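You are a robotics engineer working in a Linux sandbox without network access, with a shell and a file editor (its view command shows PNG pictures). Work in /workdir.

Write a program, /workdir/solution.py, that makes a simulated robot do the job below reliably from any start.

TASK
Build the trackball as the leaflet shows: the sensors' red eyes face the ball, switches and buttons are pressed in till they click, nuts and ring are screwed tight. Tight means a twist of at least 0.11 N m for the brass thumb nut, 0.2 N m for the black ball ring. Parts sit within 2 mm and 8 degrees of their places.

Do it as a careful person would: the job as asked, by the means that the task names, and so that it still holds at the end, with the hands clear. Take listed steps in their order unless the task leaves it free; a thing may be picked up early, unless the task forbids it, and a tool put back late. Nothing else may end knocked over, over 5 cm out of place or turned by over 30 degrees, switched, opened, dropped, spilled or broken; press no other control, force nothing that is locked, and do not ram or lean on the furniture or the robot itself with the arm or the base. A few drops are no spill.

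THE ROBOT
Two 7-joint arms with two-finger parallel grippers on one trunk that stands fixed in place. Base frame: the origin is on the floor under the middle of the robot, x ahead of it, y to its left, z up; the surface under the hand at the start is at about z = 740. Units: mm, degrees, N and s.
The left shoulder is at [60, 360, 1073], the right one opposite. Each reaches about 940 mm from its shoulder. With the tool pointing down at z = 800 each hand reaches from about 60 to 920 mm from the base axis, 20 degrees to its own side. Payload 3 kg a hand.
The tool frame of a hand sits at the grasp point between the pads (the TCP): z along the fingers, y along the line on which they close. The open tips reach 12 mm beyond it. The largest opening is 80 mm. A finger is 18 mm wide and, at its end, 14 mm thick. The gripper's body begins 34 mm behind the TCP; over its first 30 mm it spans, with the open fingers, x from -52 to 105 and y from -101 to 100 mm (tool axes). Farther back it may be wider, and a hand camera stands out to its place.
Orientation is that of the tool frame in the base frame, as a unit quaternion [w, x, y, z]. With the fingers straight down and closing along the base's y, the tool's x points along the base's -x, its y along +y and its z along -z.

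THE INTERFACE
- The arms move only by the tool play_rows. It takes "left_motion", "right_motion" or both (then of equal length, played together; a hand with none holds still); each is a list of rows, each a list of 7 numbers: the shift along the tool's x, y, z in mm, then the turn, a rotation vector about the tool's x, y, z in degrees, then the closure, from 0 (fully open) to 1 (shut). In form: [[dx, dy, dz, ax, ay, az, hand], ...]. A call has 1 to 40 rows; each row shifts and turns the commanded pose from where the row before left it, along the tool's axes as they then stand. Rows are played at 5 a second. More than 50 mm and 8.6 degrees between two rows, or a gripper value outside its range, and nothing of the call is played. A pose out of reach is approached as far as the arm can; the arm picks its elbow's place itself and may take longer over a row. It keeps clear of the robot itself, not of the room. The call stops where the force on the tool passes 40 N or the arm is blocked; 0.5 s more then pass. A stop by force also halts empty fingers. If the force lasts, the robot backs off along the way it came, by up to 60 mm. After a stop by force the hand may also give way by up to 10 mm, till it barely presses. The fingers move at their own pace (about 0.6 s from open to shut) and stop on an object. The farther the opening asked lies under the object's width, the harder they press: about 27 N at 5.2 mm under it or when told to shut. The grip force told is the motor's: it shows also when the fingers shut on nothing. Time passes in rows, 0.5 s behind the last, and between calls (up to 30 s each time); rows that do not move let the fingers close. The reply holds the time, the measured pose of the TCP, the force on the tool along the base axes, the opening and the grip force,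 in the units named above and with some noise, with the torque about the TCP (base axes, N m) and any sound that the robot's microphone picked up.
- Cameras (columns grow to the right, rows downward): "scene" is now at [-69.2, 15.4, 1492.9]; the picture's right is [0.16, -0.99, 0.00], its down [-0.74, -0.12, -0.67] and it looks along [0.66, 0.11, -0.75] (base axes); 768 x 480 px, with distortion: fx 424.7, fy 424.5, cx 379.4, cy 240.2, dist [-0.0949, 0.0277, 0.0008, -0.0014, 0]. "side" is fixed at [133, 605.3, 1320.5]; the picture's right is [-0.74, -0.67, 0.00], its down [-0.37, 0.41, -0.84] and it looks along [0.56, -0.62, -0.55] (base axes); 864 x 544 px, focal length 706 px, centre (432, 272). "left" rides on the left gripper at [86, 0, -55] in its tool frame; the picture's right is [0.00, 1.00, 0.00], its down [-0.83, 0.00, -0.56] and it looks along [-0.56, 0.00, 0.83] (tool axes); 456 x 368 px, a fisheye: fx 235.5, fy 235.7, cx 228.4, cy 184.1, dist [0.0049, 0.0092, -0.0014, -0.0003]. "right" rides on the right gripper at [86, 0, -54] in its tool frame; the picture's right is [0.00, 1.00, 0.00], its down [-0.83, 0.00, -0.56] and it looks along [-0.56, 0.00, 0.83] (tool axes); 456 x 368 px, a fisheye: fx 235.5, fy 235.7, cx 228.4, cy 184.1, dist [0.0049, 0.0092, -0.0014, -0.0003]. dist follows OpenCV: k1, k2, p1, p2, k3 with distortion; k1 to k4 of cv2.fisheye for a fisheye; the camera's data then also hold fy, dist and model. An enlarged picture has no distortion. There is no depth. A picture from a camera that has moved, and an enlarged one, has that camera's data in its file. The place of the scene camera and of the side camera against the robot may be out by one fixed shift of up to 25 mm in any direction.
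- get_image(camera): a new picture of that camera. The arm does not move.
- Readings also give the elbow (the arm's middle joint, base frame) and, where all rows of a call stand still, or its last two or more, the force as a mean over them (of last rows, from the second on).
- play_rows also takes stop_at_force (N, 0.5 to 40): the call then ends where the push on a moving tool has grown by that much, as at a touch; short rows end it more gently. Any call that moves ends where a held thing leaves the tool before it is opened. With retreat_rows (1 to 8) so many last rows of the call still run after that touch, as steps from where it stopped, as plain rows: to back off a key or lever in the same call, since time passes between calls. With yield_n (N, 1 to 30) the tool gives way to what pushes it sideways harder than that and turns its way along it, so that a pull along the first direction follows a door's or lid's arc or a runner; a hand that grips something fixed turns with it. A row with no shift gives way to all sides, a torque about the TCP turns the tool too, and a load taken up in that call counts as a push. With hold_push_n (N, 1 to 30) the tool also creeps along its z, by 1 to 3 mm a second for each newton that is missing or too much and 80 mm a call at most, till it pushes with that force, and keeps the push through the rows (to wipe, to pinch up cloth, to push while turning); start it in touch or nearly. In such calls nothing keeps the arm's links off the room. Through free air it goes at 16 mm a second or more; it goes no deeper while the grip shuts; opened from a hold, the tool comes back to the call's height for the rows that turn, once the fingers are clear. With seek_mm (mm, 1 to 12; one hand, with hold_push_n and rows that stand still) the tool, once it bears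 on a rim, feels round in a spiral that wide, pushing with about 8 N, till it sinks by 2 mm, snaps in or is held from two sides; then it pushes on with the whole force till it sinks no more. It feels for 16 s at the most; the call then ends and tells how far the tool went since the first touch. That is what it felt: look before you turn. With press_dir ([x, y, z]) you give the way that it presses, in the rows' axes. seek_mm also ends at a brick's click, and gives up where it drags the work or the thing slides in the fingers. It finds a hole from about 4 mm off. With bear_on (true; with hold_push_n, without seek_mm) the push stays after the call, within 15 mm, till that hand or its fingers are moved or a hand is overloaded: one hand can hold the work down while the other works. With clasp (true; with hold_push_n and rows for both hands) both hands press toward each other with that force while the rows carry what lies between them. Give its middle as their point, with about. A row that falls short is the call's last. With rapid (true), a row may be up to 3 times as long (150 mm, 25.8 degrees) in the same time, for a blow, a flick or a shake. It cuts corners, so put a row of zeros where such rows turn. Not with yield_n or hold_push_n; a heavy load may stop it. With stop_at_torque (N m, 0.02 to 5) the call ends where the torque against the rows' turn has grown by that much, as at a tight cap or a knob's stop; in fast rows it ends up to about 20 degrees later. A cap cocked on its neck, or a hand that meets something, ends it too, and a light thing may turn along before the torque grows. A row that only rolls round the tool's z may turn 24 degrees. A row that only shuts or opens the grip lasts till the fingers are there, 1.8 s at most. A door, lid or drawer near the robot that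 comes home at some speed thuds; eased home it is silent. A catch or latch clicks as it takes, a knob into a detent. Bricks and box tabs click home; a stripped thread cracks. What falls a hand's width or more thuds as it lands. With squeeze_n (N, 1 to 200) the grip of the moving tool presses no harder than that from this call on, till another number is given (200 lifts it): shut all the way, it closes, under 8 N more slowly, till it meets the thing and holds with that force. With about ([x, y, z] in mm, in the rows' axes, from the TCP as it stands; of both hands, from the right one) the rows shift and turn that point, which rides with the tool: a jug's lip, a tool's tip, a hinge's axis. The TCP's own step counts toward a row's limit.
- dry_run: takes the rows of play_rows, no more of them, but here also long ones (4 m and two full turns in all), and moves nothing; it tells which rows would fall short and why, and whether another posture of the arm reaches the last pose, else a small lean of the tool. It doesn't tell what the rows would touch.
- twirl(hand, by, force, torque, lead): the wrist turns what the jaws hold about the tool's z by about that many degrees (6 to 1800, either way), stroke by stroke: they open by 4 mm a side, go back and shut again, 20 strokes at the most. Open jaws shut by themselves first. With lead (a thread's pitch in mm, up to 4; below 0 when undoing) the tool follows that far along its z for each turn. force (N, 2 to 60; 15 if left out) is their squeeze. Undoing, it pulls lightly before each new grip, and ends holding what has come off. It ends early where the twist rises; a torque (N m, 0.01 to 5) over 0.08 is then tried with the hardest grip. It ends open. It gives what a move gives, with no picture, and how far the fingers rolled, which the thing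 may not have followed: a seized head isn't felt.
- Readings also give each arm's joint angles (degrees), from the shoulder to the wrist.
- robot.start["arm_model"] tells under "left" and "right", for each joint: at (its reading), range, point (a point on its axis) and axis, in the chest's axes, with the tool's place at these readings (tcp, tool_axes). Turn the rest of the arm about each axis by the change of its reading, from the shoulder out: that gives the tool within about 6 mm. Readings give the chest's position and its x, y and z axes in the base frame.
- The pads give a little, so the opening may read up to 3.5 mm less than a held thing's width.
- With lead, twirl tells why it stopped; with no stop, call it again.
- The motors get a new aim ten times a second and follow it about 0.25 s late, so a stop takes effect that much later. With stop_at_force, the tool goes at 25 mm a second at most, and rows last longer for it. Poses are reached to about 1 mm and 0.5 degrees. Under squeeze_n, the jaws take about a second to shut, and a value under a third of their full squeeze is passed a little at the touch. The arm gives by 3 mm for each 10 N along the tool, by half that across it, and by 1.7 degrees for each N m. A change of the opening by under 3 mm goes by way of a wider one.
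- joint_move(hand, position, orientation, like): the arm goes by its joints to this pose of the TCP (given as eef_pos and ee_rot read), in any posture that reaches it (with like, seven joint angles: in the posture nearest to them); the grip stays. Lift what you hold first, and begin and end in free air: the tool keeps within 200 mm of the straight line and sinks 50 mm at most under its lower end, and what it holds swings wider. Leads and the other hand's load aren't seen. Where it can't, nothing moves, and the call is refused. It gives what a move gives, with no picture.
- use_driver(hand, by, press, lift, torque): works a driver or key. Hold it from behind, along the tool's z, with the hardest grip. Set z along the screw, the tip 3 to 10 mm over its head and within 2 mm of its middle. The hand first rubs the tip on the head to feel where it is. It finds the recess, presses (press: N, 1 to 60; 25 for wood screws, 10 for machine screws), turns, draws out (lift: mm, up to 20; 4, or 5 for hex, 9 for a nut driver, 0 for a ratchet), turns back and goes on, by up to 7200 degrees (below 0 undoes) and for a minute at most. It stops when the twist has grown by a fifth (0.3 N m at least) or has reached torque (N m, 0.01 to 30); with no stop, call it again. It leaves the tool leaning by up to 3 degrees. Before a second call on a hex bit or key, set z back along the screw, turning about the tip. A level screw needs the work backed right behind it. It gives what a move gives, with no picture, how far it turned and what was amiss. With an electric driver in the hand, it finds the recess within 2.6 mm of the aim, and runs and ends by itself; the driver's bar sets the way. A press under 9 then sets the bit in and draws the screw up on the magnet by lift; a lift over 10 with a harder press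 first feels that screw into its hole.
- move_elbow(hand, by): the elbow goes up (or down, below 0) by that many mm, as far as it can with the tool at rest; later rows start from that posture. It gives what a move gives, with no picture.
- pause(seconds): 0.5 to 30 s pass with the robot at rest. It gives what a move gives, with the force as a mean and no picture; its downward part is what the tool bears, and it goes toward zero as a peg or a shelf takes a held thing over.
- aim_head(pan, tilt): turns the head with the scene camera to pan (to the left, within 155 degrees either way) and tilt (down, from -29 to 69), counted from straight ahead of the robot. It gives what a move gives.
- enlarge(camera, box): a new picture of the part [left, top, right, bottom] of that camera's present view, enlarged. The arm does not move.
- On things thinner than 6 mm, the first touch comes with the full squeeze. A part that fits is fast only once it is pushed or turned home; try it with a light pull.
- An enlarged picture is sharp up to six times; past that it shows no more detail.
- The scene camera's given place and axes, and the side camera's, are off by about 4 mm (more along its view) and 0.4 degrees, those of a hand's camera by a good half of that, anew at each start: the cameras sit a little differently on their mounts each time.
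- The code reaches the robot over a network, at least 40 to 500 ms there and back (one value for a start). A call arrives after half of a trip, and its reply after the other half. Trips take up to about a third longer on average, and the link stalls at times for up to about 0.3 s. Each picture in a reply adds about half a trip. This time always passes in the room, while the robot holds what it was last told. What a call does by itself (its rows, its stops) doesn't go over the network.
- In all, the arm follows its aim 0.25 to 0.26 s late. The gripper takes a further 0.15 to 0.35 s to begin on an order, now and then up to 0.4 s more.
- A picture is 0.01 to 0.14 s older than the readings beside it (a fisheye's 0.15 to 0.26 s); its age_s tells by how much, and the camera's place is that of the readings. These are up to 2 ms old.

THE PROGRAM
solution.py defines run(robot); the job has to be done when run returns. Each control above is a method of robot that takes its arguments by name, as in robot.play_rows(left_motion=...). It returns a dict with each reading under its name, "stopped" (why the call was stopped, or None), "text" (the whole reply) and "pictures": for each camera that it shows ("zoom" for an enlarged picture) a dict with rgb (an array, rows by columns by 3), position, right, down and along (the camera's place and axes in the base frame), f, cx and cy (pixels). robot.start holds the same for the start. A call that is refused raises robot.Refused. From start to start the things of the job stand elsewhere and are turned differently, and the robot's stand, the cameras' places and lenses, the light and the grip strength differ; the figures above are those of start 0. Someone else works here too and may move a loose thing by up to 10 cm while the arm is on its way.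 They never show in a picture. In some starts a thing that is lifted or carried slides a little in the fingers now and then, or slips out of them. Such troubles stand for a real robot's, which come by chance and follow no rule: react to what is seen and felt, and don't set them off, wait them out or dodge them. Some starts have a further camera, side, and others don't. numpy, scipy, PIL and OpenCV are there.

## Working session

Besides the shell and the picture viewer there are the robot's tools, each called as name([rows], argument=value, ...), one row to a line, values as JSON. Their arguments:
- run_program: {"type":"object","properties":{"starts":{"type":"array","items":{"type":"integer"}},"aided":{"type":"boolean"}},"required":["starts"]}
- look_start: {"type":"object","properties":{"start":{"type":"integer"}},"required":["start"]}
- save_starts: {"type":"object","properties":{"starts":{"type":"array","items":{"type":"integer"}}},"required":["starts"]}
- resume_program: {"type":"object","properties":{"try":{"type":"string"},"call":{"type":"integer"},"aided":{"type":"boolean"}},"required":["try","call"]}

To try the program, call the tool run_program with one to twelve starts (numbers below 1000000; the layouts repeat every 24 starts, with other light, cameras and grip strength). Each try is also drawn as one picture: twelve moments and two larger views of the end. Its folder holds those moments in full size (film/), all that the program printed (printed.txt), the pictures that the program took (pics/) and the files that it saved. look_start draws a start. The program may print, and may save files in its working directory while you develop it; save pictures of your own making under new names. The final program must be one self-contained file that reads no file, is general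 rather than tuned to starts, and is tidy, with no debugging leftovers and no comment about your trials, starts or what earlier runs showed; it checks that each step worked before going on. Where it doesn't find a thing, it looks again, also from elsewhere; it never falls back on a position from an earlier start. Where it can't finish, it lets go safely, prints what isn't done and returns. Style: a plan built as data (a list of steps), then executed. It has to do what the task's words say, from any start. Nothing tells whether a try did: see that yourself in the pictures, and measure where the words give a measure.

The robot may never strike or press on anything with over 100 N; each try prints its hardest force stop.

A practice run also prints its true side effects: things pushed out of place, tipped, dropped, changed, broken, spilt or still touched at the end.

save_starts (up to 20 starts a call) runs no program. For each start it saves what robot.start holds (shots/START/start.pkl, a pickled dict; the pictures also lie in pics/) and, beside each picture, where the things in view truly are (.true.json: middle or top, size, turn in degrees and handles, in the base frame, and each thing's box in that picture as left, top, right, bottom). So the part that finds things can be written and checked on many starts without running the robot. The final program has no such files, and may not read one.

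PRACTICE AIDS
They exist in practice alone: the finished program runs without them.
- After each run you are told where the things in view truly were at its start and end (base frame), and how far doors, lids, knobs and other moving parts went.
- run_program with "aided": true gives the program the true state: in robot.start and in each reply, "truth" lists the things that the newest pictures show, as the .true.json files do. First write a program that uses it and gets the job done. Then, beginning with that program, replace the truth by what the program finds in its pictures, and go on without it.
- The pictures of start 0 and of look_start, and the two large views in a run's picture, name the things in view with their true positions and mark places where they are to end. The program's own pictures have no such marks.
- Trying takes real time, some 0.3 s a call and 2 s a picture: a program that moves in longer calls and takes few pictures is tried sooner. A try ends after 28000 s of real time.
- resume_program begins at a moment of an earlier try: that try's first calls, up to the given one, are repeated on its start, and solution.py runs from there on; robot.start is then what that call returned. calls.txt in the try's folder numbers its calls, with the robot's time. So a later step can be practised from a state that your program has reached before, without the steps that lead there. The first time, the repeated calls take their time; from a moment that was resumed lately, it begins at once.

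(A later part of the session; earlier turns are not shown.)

```bash
cd /workdir/dev; cat src/b_models.py
```

```text
def gripper(opening, inner=None):
    """The gripper in its tool frame, fingers first. With inner, the pads fill the way that they close."""
    near = (opening if inner is None else inner) / 2 + 0.1
    half, fingers = opening / 2, []
    tip = [(x * side, z) for x, z in ((8.6, -5.6), (8.6, 8.1), (7.55, 10.55), (5.1, 11.6)) for side in (1, -1)]
    arm = ((8.1, -5.6), (15.8, -5.6), (17.3, -25), (29.4, -25), (17.3, -35), (29.4, -35))
    for side in (1, -1):
        fingers += [(np.array([(x, side * y, z) for x, z in tip for y in (near, half + 9.6)]), "dark"),
                    (np.array([(x, side * (half + y), z) for x, z in tip for y in (9.6, 14.4)]), "unseen"),
                    (np.array([(x, side * (half + y), z) for y, z in arm for x in (8.6, -8.6)]), "unseen")]
    return Shape(fingers)


PALM = Shape([(box(-24, 24, -101, 101, -100, -35), "unseen")])
HAND_BODY = PALM.plus([Shape([
    (box(-52, -24, -17, 17, -82, -44), "unseen"),
    (np.array([(x, y, z) for x, z in ((24, -50), (87, -46), (105, -72), (24, -95)) for y in (-14, 14)]), "unseen"),
    (lathe((50, -100), (60, -260), sides=12), "unseen")])])


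def roller_cradles(height, tone):
    walls = [box(-9.9, 9.9, 17.6, 18.9, 0, height), box(7.65, 9.9, 11.5, 18.9, 0, height),
             box(-9.9, -7.65, 11.5, 18.9, 0, height), box(-9.9, 9.9, 11.5, 18.9, 0, 3.2)]
    return Shape([(wall * (1, side, 1), tone) for wall in walls for side in (1, -1)])


def wheel_fork(height, tone):
    return Shape([(box(-5.4, 5.4, 6 * side, 14 * side, 0, height), tone) for side in (1, -1)])


def round_ball(bearing, radius):
    """A frame on the chassis at this bearing and distance from the ball's axis, its x pointing outward."""
    return shift(26) @ turn(Z, bearing) @ shift(radius)


# The chassis, from the middle of its plate's top, with x toward the ball.
PLATE_HEIGHT = 12.4
STUDS = [(-67, 0), (66, 38), (66, -38)]
SOCKETS = [(-34, 30), (-34, -30)]
POST = Shape([(lathe((4.5, 0), (4.5, 22), sides=16), "dark"),
              (lathe((2.5, 22), (2.5, 31.5), (1.5, 32.5), sides=12), "grey")])
CHASSIS = Shape([(slab(78.7, 50.7, 9.2, -9.6, 0), "dark"), (slab(22, 45, 2, 0, 0.3) + (-32, 0, 0), "green")]).plus(
    [Shape([(box(-7.3, 7.3, -12.25, 12.25, 0, 5.8), "raised")]).at(shift(*place)) for place in SOCKETS]
    + [Shape([(box(-6.45, 6.45, -11.35, 11.35, 0, 8.7), "raised")]).at(round_ball(a, 36.9)) for a in (60, -60)]
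    + [roller_cradles(11.4, "raised").at(round_ball(a, 20.5)) for a in (0, 120, 240)]
    + [wheel_fork(20.2, "raised").at(shift(-34))]
    + [POST.at(shift(*place)) for place in STUDS])

# The work board, from the point on its mat under the wheel's holder.
TABLE_HEIGHT, MAT_THICKNESS = 740, 7
ON_ITS_SIDE = turn(X, 90)
RACKS = {"roller": [shift(x, 0, 11.8) @ ON_ITS_SIDE for x in (-68, -116, -164)],
         "wheel": [shift(0, 0, 15.8) @ ON_ITS_SIDE]}
HOLDERS = Shape([(slab(42, 18, 5, 0, 9.6) + (-95, 87, 0), "dark"), (slab(20, 20, 5, 0, 7.7) + (1, 87, 0), "dark")]).plus(
    [roller_cradles(10.6, "dark").at(shift(rack[0, 3])) for rack in RACKS["roller"]] + [wheel_fork(19.4, "dark")])
MAT = Shape([(slab(250, 280, 8, -MAT_THICKNESS, 0) + (40, -118, 0), "green")])
RIMS = Shape([(box(-205, 285, y - 3.5, y + 3.5, 0, 4.5), "unseen") for y in (158.5, -394.5)])
LEAFLET = Shape([(np.array([(x, y, z) for x, z in ((93, 0), (237, 260), (290, 260), (290, 0)) for y in (-330, 94)]),
                  "unseen")])
BOARD = HOLDERS.plus([MAT, RIMS, LEAFLET])


# ---------------------------------------------------------------- the parts

DOWN = turn(Y, 180)
HALF_TURNS = [np.eye(4), turn(Z, 180), turn(X, 180), turn(Y, 180)]


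def tilts(step, most):
    """Turns that point z evenly in all directions up to this far from upright."""
    counts = {a: max(1, round(360 * np.sin(np.radians(a)) / step)) for a in np.arange(0, most + 1, step)}
    return [spin @ turn(X, a) for a, count in counts.items() for spin in spins(360 / count)]


@dataclass(frozen=True, eq=False)
class Grip:
    """The tool's axes at the point of a part between the pads, that point's depth beyond the TCP, the width."""
    pose: np.ndarray
    width: float
    depth: float = 8
    fitting: bool = True


@dataclass(frozen=True, eq=False)
class Kind:
    """A kind of part. Its frame lies in its middle, or in the top of the cover."""
    name: str
    count: int
    shape: Shape
    grips: list
    attitudes: list    # the orientations to try when looking for it
    rests: list        # how it can be set down, the way that it is fitted first
    same: list         # turns that make no difference
    hues: tuple = ()   # the range of its colour, if it has a clear one
    is_round: bool = True

    @property
    def radius(self):
        return norm(self.shape.points, axis=1).max()

    def tilt(self, pose):
        """How far the part is from the attitude in which it is fitted."""
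        return 0 if self.name == "ball" else abs(angle(pose[:3, 2], Z) - angle(self.rests[0][:3, 2], Z))

    def nearest(self, seat, pose):
        """Of all poses in which the part sits in a seat, the one nearest to this pose."""
        if self.name == "ball":
            return frame(pose[:3, :3], seat[:3, 3])
        twins = [seat @ twin for twin in self.same]
        if self.is_round:
            twins = [frame((swing(pose[:3, 2], twin[:3, 2]) @ pose)[:3, :3], seat[:3, 3]) for twin in twins]
        return min(twins, key=lambda twin: norm(rotation_vector(inv(twin) @ pose)))


def block_grips(height, across_x, across_y):
    return [Grip(shift(z=z) @ turn(Z, yaw) @ DOWN, width, fitting=z > 0)
            for z in (height, -2) for yaw, width in ((90, across_x), (0, across_y))]


UPRIGHT = [np.eye(4)]
BLOCK_RESTS = UPRIGHT + [turn(axis, a) for axis in (X, Y) for a in (90, -90)]
BLOCK_ATTITUDES = ([spin @ rest for rest in (np.eye(4), turn(X, 90), turn(Y, 90)) for spin in spins(10, 180)]
                   + [tilt @ spin for tilt in tilts(22.5, 90)[1:] for spin in spins(22.5, 180)])

ROLLER = Kind(
    "roller", 3,
    Shape([(lathe((5, -11.2), (5, 11.2)), "grey")]
          + [(lathe((6.7, 11.2), (7, 11.5), (7, 15.6), (6.7, 15.9)) * (1, 1, end), "grey") for end in (1, -1)]),
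    [Grip(turn(X, 90) @ turn(Z, 90), 10, 7)],
    [spin @ ON_ITS_SIDE for spin in spins(10, 180)] + tilts(15, 75), [ON_ITS_SIDE], HALF_TURNS[::2])
WHEEL = Kind(
    "wheel", 1,
    Shape([(lathe((13, -4.5), (14, -3.5), (14, 3.5), (13, 4.5), sides=32), "grey"),
           (lathe((2.5, -10.8), (2.5, 10.8), sides=12), "light"), (disc(9.5, 4.6), "white"), (disc(9.5, -4.5), "white")]),
    [Grip(shift(y=10) @ turn(X, 90), 9), Grip(turn(X, 90) @ turn(Z, 90), 28, fitting=False)],
    ROLLER.attitudes, [ON_ITS_SIDE], HALF_TURNS[::2])
SENSOR = Kind(
    "sensor", 2,
    Shape([(slab(8.9, 3.9, 0.35, -10.1, 10.1), "blue"),
           (np.array([(x, y, z) for x, y in ((-4, 2.6), (4, 2.6), (0, -3)) for z in (10.1, 10.2)]), "light"),
           (moved(shift(0, -3.9, 3.6) @ turn(X, 90), lathe((3.8, 0), (3.8, 0.45), sides=16)), "red")]),
    block_grips(7.5, 18, 8), BLOCK_ATTITUDES, BLOCK_RESTS, UPRIGHT, (205, 250), is_round=False)
SWITCH = Kind(
    "switch", 2,
    Shape([(slab(9.8, 4.8, 0.3, -7.2, 7.1), "teal"), (box(-2.4, 2.4, -1.4, 1.4, 7.1, 8.6), "light"),
           (box(-7, 7, -3, 3, -8.5, -7.2), "unseen")]),
    block_grips(3, 20, 10), BLOCK_ATTITUDES, BLOCK_RESTS, HALF_TURNS[:2], (168, 200), is_round=False)
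COVER = Kind(
    "cover", 1,
    Shape([(slab(79.1, 51.1, 9.1, -23.4, 0), "white"), (lathe((24.5, 0), (24.5, 3.3), sides=32) + (26, 0, 0), "unseen"),
           (disc(22.7, 3.4, 26), "hole"), (box(-48.45, -19.55, -6, 6, 0, 0.1), "hole"),
           (box(-72, 72, -44, 44, -25.5, -23.4), "unseen")]
          + [(disc(2.95, 0.1, *place), "hole") for place in STUDS]
          + [(disc(12.15, 0.1, *place), "hole") for place in SOCKETS]),
    [Grip(shift(26, y, -3) @ DOWN, 30) for y in (35.8, -35.8)], spins(5), UPRIGHT, UPRIGHT, is_round=False)
NUT = Kind(
    "nut", 3,
    Shape([(lathe((5.8, -9.1), (5.8, -3)), "yellow"), (lathe((5.8, -3), (8.9, -0.9), (8.9, 7.9), (5.2, 9)), "yellow")]),
    [Grip(shift(z=3.5) @ DOWN, 17.8)], tilts(15, 180), UPRIGHT + [ON_ITS_SIDE], UPRIGHT, (25, 65))
BALL = Kind(
    "ball", 1, Shape([(sphere(21.85), "yellow")]), [Grip(DOWN, 44, 6)], UPRIGHT, UPRIGHT, UPRIGHT, (25, 65))
RING = Kind(
    "ring", 1,
    Shape([(lathe((29.4, -5), (29.4, 3.2), sides=48), "black"), (disc(20.8, 3.3), "gap")]),
    [Grip(DOWN, 58.5, 8.2)], tilts(12, 36), UPRIGHT, UPRIGHT)
BUTTON = Kind(
    "button", 2,
    Shape([(lathe((10, -8.7), (11.65, -7), (11.65, -1.5)), "red"),
           (lathe((13.55, -1.5), (13.85, -1.2), (13.85, 7.25), (12.5, 8.8), sides=32), "red"), (disc(10.2, 8.9), "light")]),
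    [Grip(shift(z=3.5) @ DOWN, 27.8)], tilts(15, 180), UPRIGHT + [ON_ITS_SIDE], UPRIGHT, (-20, 15))
KINDS = [COVER, BALL, RING, BUTTON, SENSOR, SWITCH, NUT, WHEEL, ROLLER]
```

```bash
cd /workdir/dev; cat src/c_vision.py; cat mkp.sh; cat t8.py
```

```text
# ---------------------------------------------------------------- measuring in pictures

class View:
    """A picture without distortion, with its camera's pose and the gripper that blocks part of it."""

    def __init__(self, rgb, pose, focal, centre, blockers=()):
        self.rgb, self.pose, self.focal, self.centre = rgb, pose, focal, np.asarray(centre, float)
        self.blockers = list(blockers)
        self.origin = pose[:3, 3]
        self.size = np.array(rgb.shape[1::-1])
        self.smooth = cv2.GaussianBlur(rgb.astype(np.float32), (0, 0), 0.8) + 20

    def local(self, points):
        return (points - self.origin) @ self.pose[:3, :3]

    def project(self, points):
        local = self.local(points)
        return self.focal * local[..., :2] / np.maximum(local[..., 2:], 1) + self.centre

    def rays(self, pixels):
        return np.c_[(pixels - self.centre) / self.focal, np.ones(len(pixels))] @ self.pose[:3, :3].T

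    def at_height(self, pixels, z):
        rays = self.rays(pixels)
        return self.origin + rays * (z - self.origin[2]) / rays[:, 2:]

    def scale(self, points):
        """Pixels per mm at these points."""
        return self.focal / np.maximum(self.local(points)[..., 2], 1)

    def shows(self, pixels, border=4):
        return np.all((pixels > border) & (pixels < self.size - 1 - border), -1)

    def sample(self, pixels):
        pixels = pixels.astype(np.float32)
        return cv2.remap(self.smooth, pixels[..., 0], pixels[..., 1], cv2.INTER_LINEAR,
                         borderMode=cv2.BORDER_REPLICATE)


def outline(view, shape, scenery, spacing, clipped=True):
    """Points on the visible outlines of a shape's solids, with their normals in the picture and tones."""
    points, normals, owners = [], [], []
    for index, solid in enumerate(shape.solids()):
        if shape.tones[index] == "unseen" or view.local(solid)[:, 2].min() < 10:
            continue
        pixels = view.project(solid)
        ring = cv2.convexHull(pixels.astype(np.float32), returnPoints=False)[:, 0]
        ring = np.append(ring, ring[0])
        sides = np.diff(pixels[ring], axis=0)
        lengths = np.hypot(*sides.T) + 1e-9
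        ends = np.cumsum(lengths)
        along = np.arange(spacing / 2, ends[-1], spacing)
        side = np.searchsorted(ends, along)
        rest = ((ends[side] - along) / lengths[side])[:, None]
        points.append(solid[ring[side]] * rest + solid[ring[side + 1]] * (1 - rest))
        normals.append(sides[side, ::-1] * (1, -1) / lengths[side, None])
        owners.append(np.full(len(side), index))
    if not points:
        return np.zeros((0, 3)), np.zeros((0, 2)), np.zeros(0, str)
    points, normals, owners = np.vstack(points), np.vstack(normals), np.concatenate(owners)
    if clipped:
        keep = view.shows(view.project(points))
        points, normals, owners = points[keep], normals[keep], owners[keep]
    pixels, scale = view.project(points), view.scale(points)
    everything = shape.plus(scenery)
    tones = np.array(everything.tones + ["nothing"])
    inner, _ = everything.first_hit(view.origin, view.rays(pixels - normals * 0.1 * scale[:, None]))
    outer, depth = everything.first_hit(view.origin, view.rays(pixels + normals * (1 + scale[:, None] / 3)))
    drop = depth - view.focal / scale
    keep = (inner == owners) & (tones[outer] != tones[owners]) & (drop > np.where(tones[owners] == "raised", 2, -4))
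    wall = np.sum((view.project(points - shape.up) - pixels) * normals, 1) < -0.1 * scale
    keep &= ~(wall & np.isin(tones[owners], ("hole", "gap")))
    return points[keep], normals[keep], tones[owners[keep]]


def find_edges(view, pixels, normals, tones, reach):
    """How far along each normal the matching edge lies, in pixels, and whether there is one."""
    steps = np.arange(-np.ceil(reach) - 3, np.ceil(reach) + 3.5)
    line = pixels[:, None] + steps[:, None] * normals[:, None]
    across = 1.5 * normals[:, None, ::-1] * (1, -1)
    colours = (view.sample(line - across) + view.sample(line) + view.sample(line + across)) / 3
    weights = np.array([TONES[tone] for tone in tones], np.float32).transpose(0, 2, 1)
    drop = (np.log(colours[:, 1:-3] / colours[:, 3:-1]) @ weights).max(2)
    here = drop[:, 1:-1]
    peaks = np.where((here >= drop[:, :-2]) & (here > drop[:, 2:]), here, 0)
    best = np.argmax(peaks * np.exp(-0.8 * (steps[3:-3] / reach) ** 2), 1)
    near = colours[np.arange(len(best))[:, None], best[:, None] + np.arange(7)]
    slope = (((near[:, :-2] - near[:, 2:]) / near[:, 3:4]) @ weights).max(2).clip(1e-4) ** 3
    offset = steps[3:-3][best] + slope @ np.arange(-2, 3) / slope.sum(1)
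    return offset, peaks[np.arange(len(best)), best] > 0.05


@dataclass
class Fit:
    pose: np.ndarray
    matched: int
    total: int

    @property
    def quality(self):
        return self.matched / (self.total + 4)

    @property
    def merit(self):
        return self.matched - 0.55 * self.total


def refine(views, shape, pose, doubt, reaches, scenery=(), axes=np.eye(3), spacing=7):
    """Moves a pose till the shape's outlines lie on the edges in the views.

    doubt holds how far the pose may be out: three shifts and three turns, along the given axes.
    reaches holds, for each round, how far in mm an edge is looked for. Besides the pose, the fit
    allows for outlines that look a little fat, and for a small drift of all views but the last.
    """
    drifts = [0.45] * (2 * len(views) - 2) + [0.01] * 2
    stiffness = np.diag(1 / np.square([*doubt[:3], *np.radians(doubt[3:]), 0.08, *drifts]))
    state = np.zeros(len(stiffness))
    matched = total = 0
    for reach in reaches:
        placed, seen, total = shape.at(pose), [], 0
        for index, view in enumerate(views):
            points, normals, tones = outline(view, placed, [*view.blockers, *scenery], spacing)
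            total += len(points)
            if len(points):
                slack = np.zeros((len(points), len(state) - 6))
                slack[:, 0], slack[:, 1 + 2 * index:3 + 2 * index] = 1, normals
                scale = np.median(view.scale(points))
                pixels = view.project(points) + normals * scale * (slack @ state[6:])[:, None]
                offset, found = find_edges(view, pixels, normals, tones, max(reach * scale, 2.5))
                edges = pixels + offset[:, None] * normals
                seen.append((view, scale, *(a[found] for a in (moved(inv(pose), points), normals, edges, slack))))
        for softness in (0.5, 0.3, 0.2):
            matrix, vector, matched = stiffness.copy(), -stiffness @ state, 0
            for view, scale, local, normals, edges, slack in seen:
                points = moved(pose, local)
                pixels = view.project(points)
                misfit = np.sum((edges - pixels) * normals, 1) / view.scale(points) - slack @ state[6:]
                inward = -np.sum(normals * (pixels - view.centre), 1) / view.focal
                push = np.c_[normals, inward] @ view.pose[:3, :3].T
                slopes = np.c_[push @ axes, np.cross(points - pose[:3, 3], push) @ axes, slack]
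                trust = 1 / (1 + (misfit / max(softness * reach, 0.15, 0.5 / scale)) ** 2) ** 2
                trust *= min(scale, 6) ** 2 * 40 / (len(points) + 20)
                matrix += (slopes.T * trust) @ slopes
                vector += (slopes.T * trust) @ misfit
                matched += np.sum(abs(misfit) < 0.2 + 0.8 / scale)
            step = np.linalg.solve(matrix, vector)
            state += step
            pose = shift(*axes @ step[:3]) @ about(pose[:3, 3], turn(axes @ np.degrees(step[3:6]))) @ pose
    return Fit(pose, int(matched), total)


def grid(centre, spans, step):
    lines = [c + step * np.arange(-(span // step), span // step + 1) for c, span in zip(centre, spans)]
    return np.stack(np.meshgrid(*lines), -1).reshape(-1, 3)


def edge_maps(view, zoom, corner, size):
    """A function that tells, for a tone and one of 16 directions, where a shrunk picture has such edges."""
    small = cv2.resize(view.smooth, None, fx=zoom, fy=zoom, interpolation=cv2.INTER_AREA)
    small = cv2.warpAffine(small, np.c_[np.eye(2), -corner], tuple(size), borderMode=cv2.BORDER_REPLICATE)
    slopes = np.stack([cv2.Sobel(np.log(small), cv2.CV_32F, dx, 1 - dx, scale=0.25) for dx in (1, 0)])

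    @lru_cache(maxsize=None)
    def edge_map(tone, direction):
        dx, dy = slopes @ np.array(sorted(set(TONES[tone])), np.float32).T
        strength = np.hypot(dx, dy) + 1e-6
        cosine = -(dx * np.cos(direction * np.pi / 8) + dy * np.sin(direction * np.pi / 8)) / strength
        response = (cosine.clip(0) ** 6 * np.tanh(strength / 0.25)).max(2).astype(np.float32)
        return (response + cv2.dilate(response, np.ones((3, 3)))) / 2

    return edge_map


def search(views, shape, turns, centres, step, count, anchor=None):
    """The likeliest poses of a shape, out of these orientations at any of these centres."""
    anchor = centres.mean(0) if anchor is None else anchor
    scores = np.zeros((len(turns), len(centres)), np.float32)
    for view in views:
        zoom = 1 / (view.scale(anchor) * step)
        spacing = norm(shape.points, axis=1).max() * view.scale(anchor) / 9
        margin = int(2 * norm(shape.points, axis=1).max() / step) + 4
        spots = np.round((view.project(centres) + 0.5) * zoom - 0.5).astype(int)
        low = spots.min(0)
        columns, rows = np.ptp(spots, axis=0) + 1
        edge_map = edge_maps(view, zoom, low - margin, np.array([columns, rows]) + 2 * margin)
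        for score, rotation in zip(scores, turns):
            points, normals, tones = outline(view, shape.at(shift(*anchor) @ rotation), [], spacing, False)
            offsets = np.round((view.project(points) - view.project(anchor)) * zoom).astype(int) + margin
            directions = np.round(heading(normals) / 22.5).astype(int) % 16
            votes = np.zeros((rows, columns), np.float32)
            for (x, y), tone, direction in zip(offsets.clip(0, 2 * margin), tones, directions):
                votes += edge_map(tone, direction)[y:y + rows, x:x + columns]
            score += votes[spots[:, 1] - low[1], spots[:, 0] - low[0]] / (len(points) + 4)
    return [shift(*centres[scores[i].argmax()]) @ turns[i] for i in np.argsort(-scores.max(1))[:count]]


def recognise(views, kind, guess, span, scenery=()):
    """The best pose of a part of this kind within span of a guess, whichever way it lies."""
    step = max(1.3, kind.radius / 30, 1.2 / max(view.scale(guess) for view in views))
    fit_from = lambda pose, reaches: refine(views, kind.shape, pose, (5, 5, 5, 12, 12, 12), reaches, scenery)
    poses = search(views, kind.shape, kind.attitudes, grid(guess, (span, span, 10), step), step, 3)
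    best = max((fit_from(pose, (2 * step, 1.5 * step, step, 0.6)) for pose in poses), key=lambda fit: fit.merit)
    if kind.attitudes is BLOCK_ATTITUDES:
        best = max((fit_from(best.pose @ flip, (1.2, 0.6)) for flip in HALF_TURNS), key=lambda fit: fit.merit)
    return best
#!/bin/bash
# builds dev/prog.py from dev/src/*.py
cat /workdir/dev/src/[a-y]_*.py > /workdir/dev/prog.py
from tl import *
K={k.name:k for k in KINDS}; rng=np.random.default_rng(0)
for name in sys.argv[1:]:
    k=K[name]; ims=[]; t0=time.time(); Q=[]; Dd=[]; A=[]
    for s,V,t,E in closeups(name):
        g=np.array(t['centre'])+rng.uniform(-5,5,3)+((0,0,11) if name=='cover' else 0)
        b=recognise(V[:2],k,g,12); tilt=angle(b.pose[:3,2],Z); d=b.pose[:3,3]-t['centre']; Q.append(b.quality); Dd.append(d)
        dt=abs(tilt-(90 if name in('roller','wheel') else t['tilt'])); dy=(heading(b.pose[:3,0])-t['yaw']-90*(name=='cover')+90)%180-90 if not k.is_round and t['tilt']<5 else 0
        if name=='sensor' and t['tilt']<5: dy=(heading(b.pose[:3,0])-t['yaw']+180)%360-180
        A.append((dt,dy))
        bad=dt>3 and name!='ball' or b.quality<.7 or abs(d[:2]).max()>1.3 or abs(dy)>2
        if bad: print(name,s,'BAD',d,round(tilt,1),t['tilt'],round(dy,1),round(b.quality,2)); ims+=[label(draw(v,k.shape.at(b.pose)),f'{name}{s} {b.quality:.2f}') for v in V[:2]]
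    print(name,len(Q),'q',np.mean(Q).round(2),np.min(Q).round(2),'d',np.median(Dd,0),np.std(Dd,0),'ang',np.sqrt(np.mean(np.square(A),0)),'t',round((time.time()-t0)/len(Q),2))
    if ims: sheet(ims[:8],4,f'/tmp/{name}.png')
```

```bash
cd /workdir/dev; cat tl.py; cat xlib.py
```

```text
import sys, pickle, time; sys.path.insert(0,'/workdir/dev')
from prog import *
np.set_printoptions(precision=2, suppress=True, linewidth=200)
def load(s, run='016'): return pickle.load(open(f'/workdir/runs/{run}_start{s}/log.pkl','rb'))
def toolpose(e):
    h=e['cam']; q=e['state'][h+'_ee_rot']
    return frame(Rotation.from_quat([*q[1:],q[0]]).as_matrix(), e['state'][h+'_eef_pos'])
def campose(pic):
    R=np.c_[pic['right'],pic['down'],pic['along']]
    return frame(Rotation.from_matrix(R).as_matrix(), pic['position'])
def rawview(e, fix=np.eye(4), blockers=()):
    p=e['pic']; return View(p['rgb'], campose(p)@fix, p['f'], (p['cx']-.5,p['cy']-.5), blockers)
def draw(view, shape, scenery=(), scale=1, spacing=5, im=None, col=(0,0,255)):
    if im is None: im=cv2.resize(np.ascontiguousarray(view.rgb[...,::-1]).astype(np.uint8),None,fx=scale,fy=scale,interpolation=cv2.INTER_CUBIC)
    P,n,w=outline(view,shape,[*view.blockers,*scenery],spacing)
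    if len(P):
        uv=view.project(P); off,ok=find_edges(view,uv,n,w,3); good=ok&(abs(off)<0.8+0.2*view.scale(P))
        for p,g in zip(uv,good): cv2.circle(im,tuple(np.round(((p+.5)*scale-.5)*16).astype(int)),14,(0,255,0) if g else col,-1,cv2.LINE_AA,4)
    return im
def sheet(ims, cols, path='/tmp/m.png', size=None):
    ims=[cv2.resize(i,(size,size),interpolation=cv2.INTER_AREA) if size else i for i in ims]
    while len(ims)%cols: ims.append(ims[0]*0)
    cv2.imwrite(path,np.vstack([np.hstack(ims[i:i+cols]) for i in range(0,len(ims),cols)]))
def label(im,t): cv2.putText(im,t,(3,16),0,.55,(0,255,255),1,cv2.LINE_AA); return im
def vec(T): return np.r_[T[:3,3],rotation_vector(T)]
def chassis_truth(L):
    w=[t for e in L[:12] for t in e['state'].get('truth',[]) if 'wheel' in t['name']][0]
    return shift(w['centre'][0]-98.7,w['centre'][1]-118,759.4)
def hulldist(uv, pts):
    h=uv[cv2.convexHull(uv.astype(np.float32),returnPoints=False)[:,0]]
    t=np.roll(h,-1,0)-h; L=norm(t,axis=1); ok=L>1e-4; n=t[ok,::-1]*(1,-1)/L[ok,None]
    return (pts@n.T-(h[ok]*n).sum(1)).max(1)
def tune(items, shapefn, x, free, reaches, prior=None, verbose=True):
    """items: list of (view, pose, arg); shapefn(x,arg) -> list of (points,tone). Returns tuned x."""
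    x=dict(x)
    for reach in reaches:
        obs=[]
        for v,T,arg in items:
            S=Shape(shapefn(x,arg)).at(T); P,n,w=outline(v,S,v.blockers,5)
            if not len(P): continue
            uv=v.project(P); sc=np.median(v.scale(P)); off,ok=find_edges(v,uv,n,w,max(2.5,reach*sc))
            own=np.argmin([abs(hulldist(v.project(p),uv)) for p in S.solids()],0)
            obs.append((v,T,arg,(uv+n*off[:,None])[ok],own[ok],sc))
        def res(y):
            r=[]
            for v,T,arg,E,own,sc in obs:
                for k,(p,_) in enumerate(shapefn(y,arg)):
                    if (own==k).any(): r.append(hulldist(v.project(moved(T,p)),E[own==k])/sc)
            return np.concatenate(r)
        r=res(x); J=np.stack([(res({**x,k:x[k]+.02})-r)/.02 for k in free],1); d=np.zeros(len(free))
        for it in range(6):
            q=r+J@d; w=1/(1+(q/max(.15,reach/4))**2)**2; d=d-np.linalg.solve((J.T*w)@J+1*np.eye(len(free)),(J.T*w)@q+1*d)
        for k,dd in zip(free,d): x[k]+=dd
        if verbose: print(reach,len(r),'med',np.median(abs(r+J@d)).round(3),{k:round(float(x[k]),2) for k in free})
    return x
def cview(e,s):
    global MOUNTS
    if 'MOUNTS' not in globals(): MOUNTS=pickle.load(open('/workdir/dev/mounts.pkl','rb'))
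    p=e['pic']; T=toolpose(e); b=[gripper(e['state'][e['cam']+'_width']).at(T)] if 'gripper' in globals() else []
    return View(p['rgb'],T@MOUNTS[s,e['cam']],p['f'],(p['cx']-.5,p['cy']-.5),b)
def closeups(name, starts=range(12)):
    for s in starts:
        L=load(s)
        for i,e in enumerate(L):
            if e['tag']==name+'0' and i+2<len(L): yield s,[cview(q,s) for q in L[i:i+3]],e['part'],L[i:i+3]
import numpy as np, cv2, pickle
from scipy.spatial.transform import Rotation as Rot
np.set_printoptions(precision=2, suppress=True, linewidth=200)
R0 = np.diag([-1.0, 1.0, -1.0])
def Rz(d): return Rot.from_euler('z', d, degrees=True).as_matrix()
def Ry(d): return Rot.from_euler('y', d, degrees=True).as_matrix()
def Rx(d): return Rot.from_euler('x', d, degrees=True).as_matrix()
def q2R(q): return Rot.from_quat([q[1], q[2], q[3], q[0]]).as_matrix()
def project(pic, P):
    P = np.atleast_2d(P) - pic['position']
    x, y, z = P @ pic['right'], P @ pic['down'], P @ pic['along']
    fy = pic.get('fy', pic['f']); m = pic.get('model')
    if m == 'fisheye':
        r = np.hypot(x, y); th = np.arctan2(r, z); k = pic['dist']
        d = th * (1 + k[0]*th**2 + k[1]*th**4 + k[2]*th**6 + k[3]*th**8) / np.maximum(r, 1e-9)
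        u, v = x*d, y*d
    else:
        u, v = x/z, y/z
        if m == 'radial':
            k1, k2, p1, p2, k3 = pic['dist']; r2 = u*u+v*v; g = 1+k1*r2+k2*r2*r2+k3*r2**3
            u, v = u*g+2*p1*u*v+p2*(r2+2*u*u), v*g+p1*(r2+2*v*v)+2*p2*u*v
    return np.stack([pic['f']*u+pic['cx'], fy*v+pic['cy']], -1)
class X:
    def __init__(s, robot):
        s.r = robot; s.last = robot.start; s.grip = {'left': 0.0, 'right': 0.0}; s.log = []
    def pose(s, h): return np.array(s.last[h+'_eef_pos'], float), q2R(s.last[h+'_ee_rot'])
    def call(s, name, **k):
        r = getattr(s.r, name)(**k)
        if 'left_eef_pos' in r or 'right_eef_pos' in r: s.last = {**s.last, **r}
        return r
    def rows(s, h, p, R, step=40, astep=8, grip=None):
        p0, Ra = s.pose(h); p = np.array(p, float)
        rv = Rot.from_matrix(Ra.T @ R).as_rotvec(degrees=True)
        n = max(1, int(np.ceil(max(np.linalg.norm(p-p0)/step, np.linalg.norm(rv)/astep))))
        g = s.grip[h] if grip is None else grip
        out = []; Rc = Ra
        for i in range(n):
            out.append([*map(float, Rc.T @ (p-p0)/n), *map(float, rv/n), g]); Rc = Rc @ Rot.from_rotvec(rv/n, degrees=True).as_matrix()
        return out
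    def go(s, h, p, R, step=40, astep=8, grip=None, **k):
        rows = s.rows(h, p, R, step, astep, grip)
        if grip is not None: s.grip[h] = grip
        for i in range(0, len(rows), 40):
            r = s.call('play_rows', **{h+'_motion': rows[i:i+40]}, **k)
            if r['stopped']: print('STOP', r['stopped']); break
        p1, R1 = s.pose(h)
        s.err = (p1-p, Rot.from_matrix(R.T@R1).as_rotvec(degrees=True))
        return r
    def img(s, cam, tag=''):
        r = s.call('get_image', camera=cam); pic = r['pictures'][cam]; s.keep(cam, pic, tag); return pic
    def keep(s, cam, pic, tag):
        s.log.append(dict(cam=cam, pic=pic, tag=tag, state={k: v for k, v in s.last.items() if k not in ('pictures', 'text', 'arm_model')}))
    def zoom(s, cam, pic, P, half, tag=''):
        u, v = project(pic, P)[0]; H, W = pic['rgb'].shape[:2]; hv = half*H/W
        u = np.clip(u, half, W-half); v = np.clip(v, hv, H-hv)
        r = s.call('enlarge', camera=cam, box=[int(u-half), int(v-hv), int(u+half), int(v+hv)])
        z = r['pictures']['zoom']; s.keep(cam, z, tag); return z
    def save(s): pickle.dump(s.log, open('log.pkl', 'wb'))
def look_pose(P, dist, yaw, pitch):
    """tool pose whose camera looks at P; pitch = lean of the tool about its y (0: fingers down; 34: camera looks straight down)"""
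    R = Rz(yaw) @ Ry(pitch) @ R0
    a = R @ np.array([-0.563, 0, 0.8265]); c = np.array(P, float) - dist*a
    return c - R @ np.array([86, 0, -54.5]), R
def ypr(yaw, pitch=0, roll=0): return Rz(yaw) @ Ry(pitch) @ Rx(roll) @ R0
def look_pos(P, dist, yaw, pitch, roll=0):
    R = ypr(yaw, pitch, roll)
    return np.array(P, float) - dist*(R @ np.array([-0.563, 0, 0.8265])) - R @ np.array([86, 0, -54.5])
class Y(X):
    def angles(s, h):
        p, R = s.pose(h); a = Rot.from_matrix(R @ R0).as_euler('ZYX', degrees=True)
        sg = 1 if h == 'left' else -1
        guess = sg*s.last[h+'_joint angles'][6] + np.degrees(np.arctan2(p[1]-sg*360, p[0]-60))
        a[0] += 360*np.round((guess-a[0])/360); return a
    def mv(s, h, p, a, step=40, astep=8, grip=None, still=0, **k):
        p0, Rc = s.pose(h); a0 = s.angles(h); p = np.array(p, float); a = np.array(list(a)+[0]*(3-len(a)), float)
        n = max(1, int(np.ceil(max(np.linalg.norm(p-p0)/step, np.linalg.norm(a-a0)/astep))))
        if grip is not None: s.grip[h] = grip
        rows = []
        for i in range(1, n+1):
            Rn = ypr(*(a0+(a-a0)*i/n))
            rows.append([*map(float, Rc.T@(p-p0)/n), *map(float, Rot.from_matrix(Rc.T@Rn).as_rotvec(degrees=True)), s.grip[h]]); Rc = Rn
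        rows += [[0]*6+[s.grip[h]]]*still
        for i in range(0, len(rows), 40):
            r = s.call('play_rows', **{h+'_motion': rows[i:i+40]}, **k)
            if r['stopped']: print('STOP', r['stopped']); break
        p1, R1 = s.pose(h)
        s.err = np.r_[p1-p, Rot.from_matrix(R1@ypr(*a).T).as_rotvec(degrees=True)]
        return r
class Z(Y):
    def __init__(s, robot):
        super().__init__(robot); s.cmd = {}
        for h in ('left', 'right'):
            s.cmd[h] = (s.pose(h)[0], s.angles(h))
            s.grip[h] = 1.0 if s.last[h+'_grasp_force'] > 3 else float(np.clip(1-s.last[h+'_width']/80, 0, 1))
    def sync(s, h, gain=1):
        p, a = s.pose(h)[0], s.angles(h); p0, a0 = s.cmd[h]
        s.cmd[h] = (p0+gain*(p-p0), a0+gain*(a-a0))
    def mv(s, h, p, a, step=40, astep=8, width=None, still=0, **k):
        p0, a0 = s.cmd[h]; Rc = ypr(*a0); p = np.array(p, float); a = np.array(list(a)+[0]*(3-len(a)), float)
        n = max(1, int(np.ceil(max(np.linalg.norm(p-p0)/step, np.linalg.norm(a-a0)/astep))))
        if width is not None: s.grip[h] = 1-width/80
        rows = []
        for i in range(1, n+1):
            Rn = ypr(*(a0+(a-a0)*i/n))
            rows.append([*map(float, Rc.T@(p-p0)/n), *map(float, Rot.from_matrix(Rc.T@Rn).as_rotvec(degrees=True)), s.grip[h]]); Rc = Rn
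        rows += [[0]*6+[s.grip[h]]]*still
        for i in range(0, len(rows), 40):
            r = s.call('play_rows', **{h+'_motion': rows[i:i+40]}, **k)
            if r['stopped']: break
        s.cmd[h] = (p, a); p1 = s.pose(h)[0]; s.err = np.r_[p1-p, s.angles(h)-a]
        s.sync(h, 1 if r['stopped'] or abs(s.err).max() > 1.2 else 0.3)
        if r['stopped'] and 'torque' not in r['stopped']: print('   STOP', r['stopped'][:60])
        return r
    def show(s, h, tag, r=None):
        l = s.last; extra = ''
        if r is not None: extra = ' | '.join(x for x in r['text'].split('\n') if not x.startswith(('left', 'right', 'chest', 'head', 'time', 'truth')))
        print(f"{tag}: t{l['time']} p{l[h+'_eef_pos']} a{s.angles(h).round(1)} F{l[h+'_force']} T{l[h+'_torque']} w{l[h+'_width']} g{l[h+'_grasp_force']} {extra}")
    def fingers(s, h, width, n=1, **k):
        s.grip[h] = 1-width/80; return s.call('play_rows', **{h+'_motion': [[0]*6+[s.grip[h]]]*n}, **k)
    def rel(s, h, d, **k): return s.mv(h, s.cmd[h][0]+d, s.cmd[h][1], **k)
    def snap(s, h, P, half, tag):
        p, R = s.pose(h); A = R@np.array([[0, 1, 0], [-.8265, 0, -.563], [-.563, 0, .8265]]).T
        pic = dict(position=p+R@[85.5, 0, -54.3], right=A[:, 0], down=A[:, 1], along=A[:, 2], f=235.5, cx=228.4, cy=184.1, model='fisheye', dist=[0.0049, 0.0092, -0.0014, -0.0003], rgb=np.zeros((368, 456, 1)))
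        return s.zoom(h, pic, P, half, tag)
    def pick(s, h, P, yaw, deep, width, tag, hover=50):
        P = np.array(P, float)+[0, 0, deep]
        s.mv(h, P+[0, 0, hover], [yaw], width=width, still=1); s.snap(h, P-[0, 0, deep], 60, tag+'_pre')
        s.mv(h, P+[0, 0, 15], [yaw]); r = s.mv(h, P, [yaw], step=5, stop_at_force=8); s.show(h, tag+' down', r)
        r = s.fingers(h, 0); s.show(h, tag+' shut', r)
        s.rel(h, [0, 0, 15], step=8); s.rel(h, [0, 0, 50], still=1); s.snap(h, s.pose(h)[0]-[0, 0, deep], 60, tag+'_held')
    def insert(s, h, P, yaw, deep, tag, over=2, force=8, hover=16):
        P = np.array(P, float)+[0, 0, deep]
        s.mv(h, P+[0, 0, 60], [yaw]); s.mv(h, P+[0, 0, hover], [yaw], still=1); s.snap(h, P-[0, 0, deep-hover/2], 70, tag+'_over'); print('   hover err', s.err)
        r = s.mv(h, P-[0, 0, over], [yaw], step=2, stop_at_force=force); s.show(h, f'{tag} in (aim z {P[2]:.1f})', r)
    def leave(s, h, width, P, tag):
        r = s.fingers(h, width); s.show(h, tag+' open', r); s.rel(h, [0, 0, 15], step=8); s.rel(h, [0, 0, 45], still=1); s.snap(h, P, 70, tag+'_done')
B = np.array([633.3, 20.2, 759.4])
def polar(r, a): return np.array([26+r*np.cos(np.radians(a)), r*np.sin(np.radians(a)), 0])
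```

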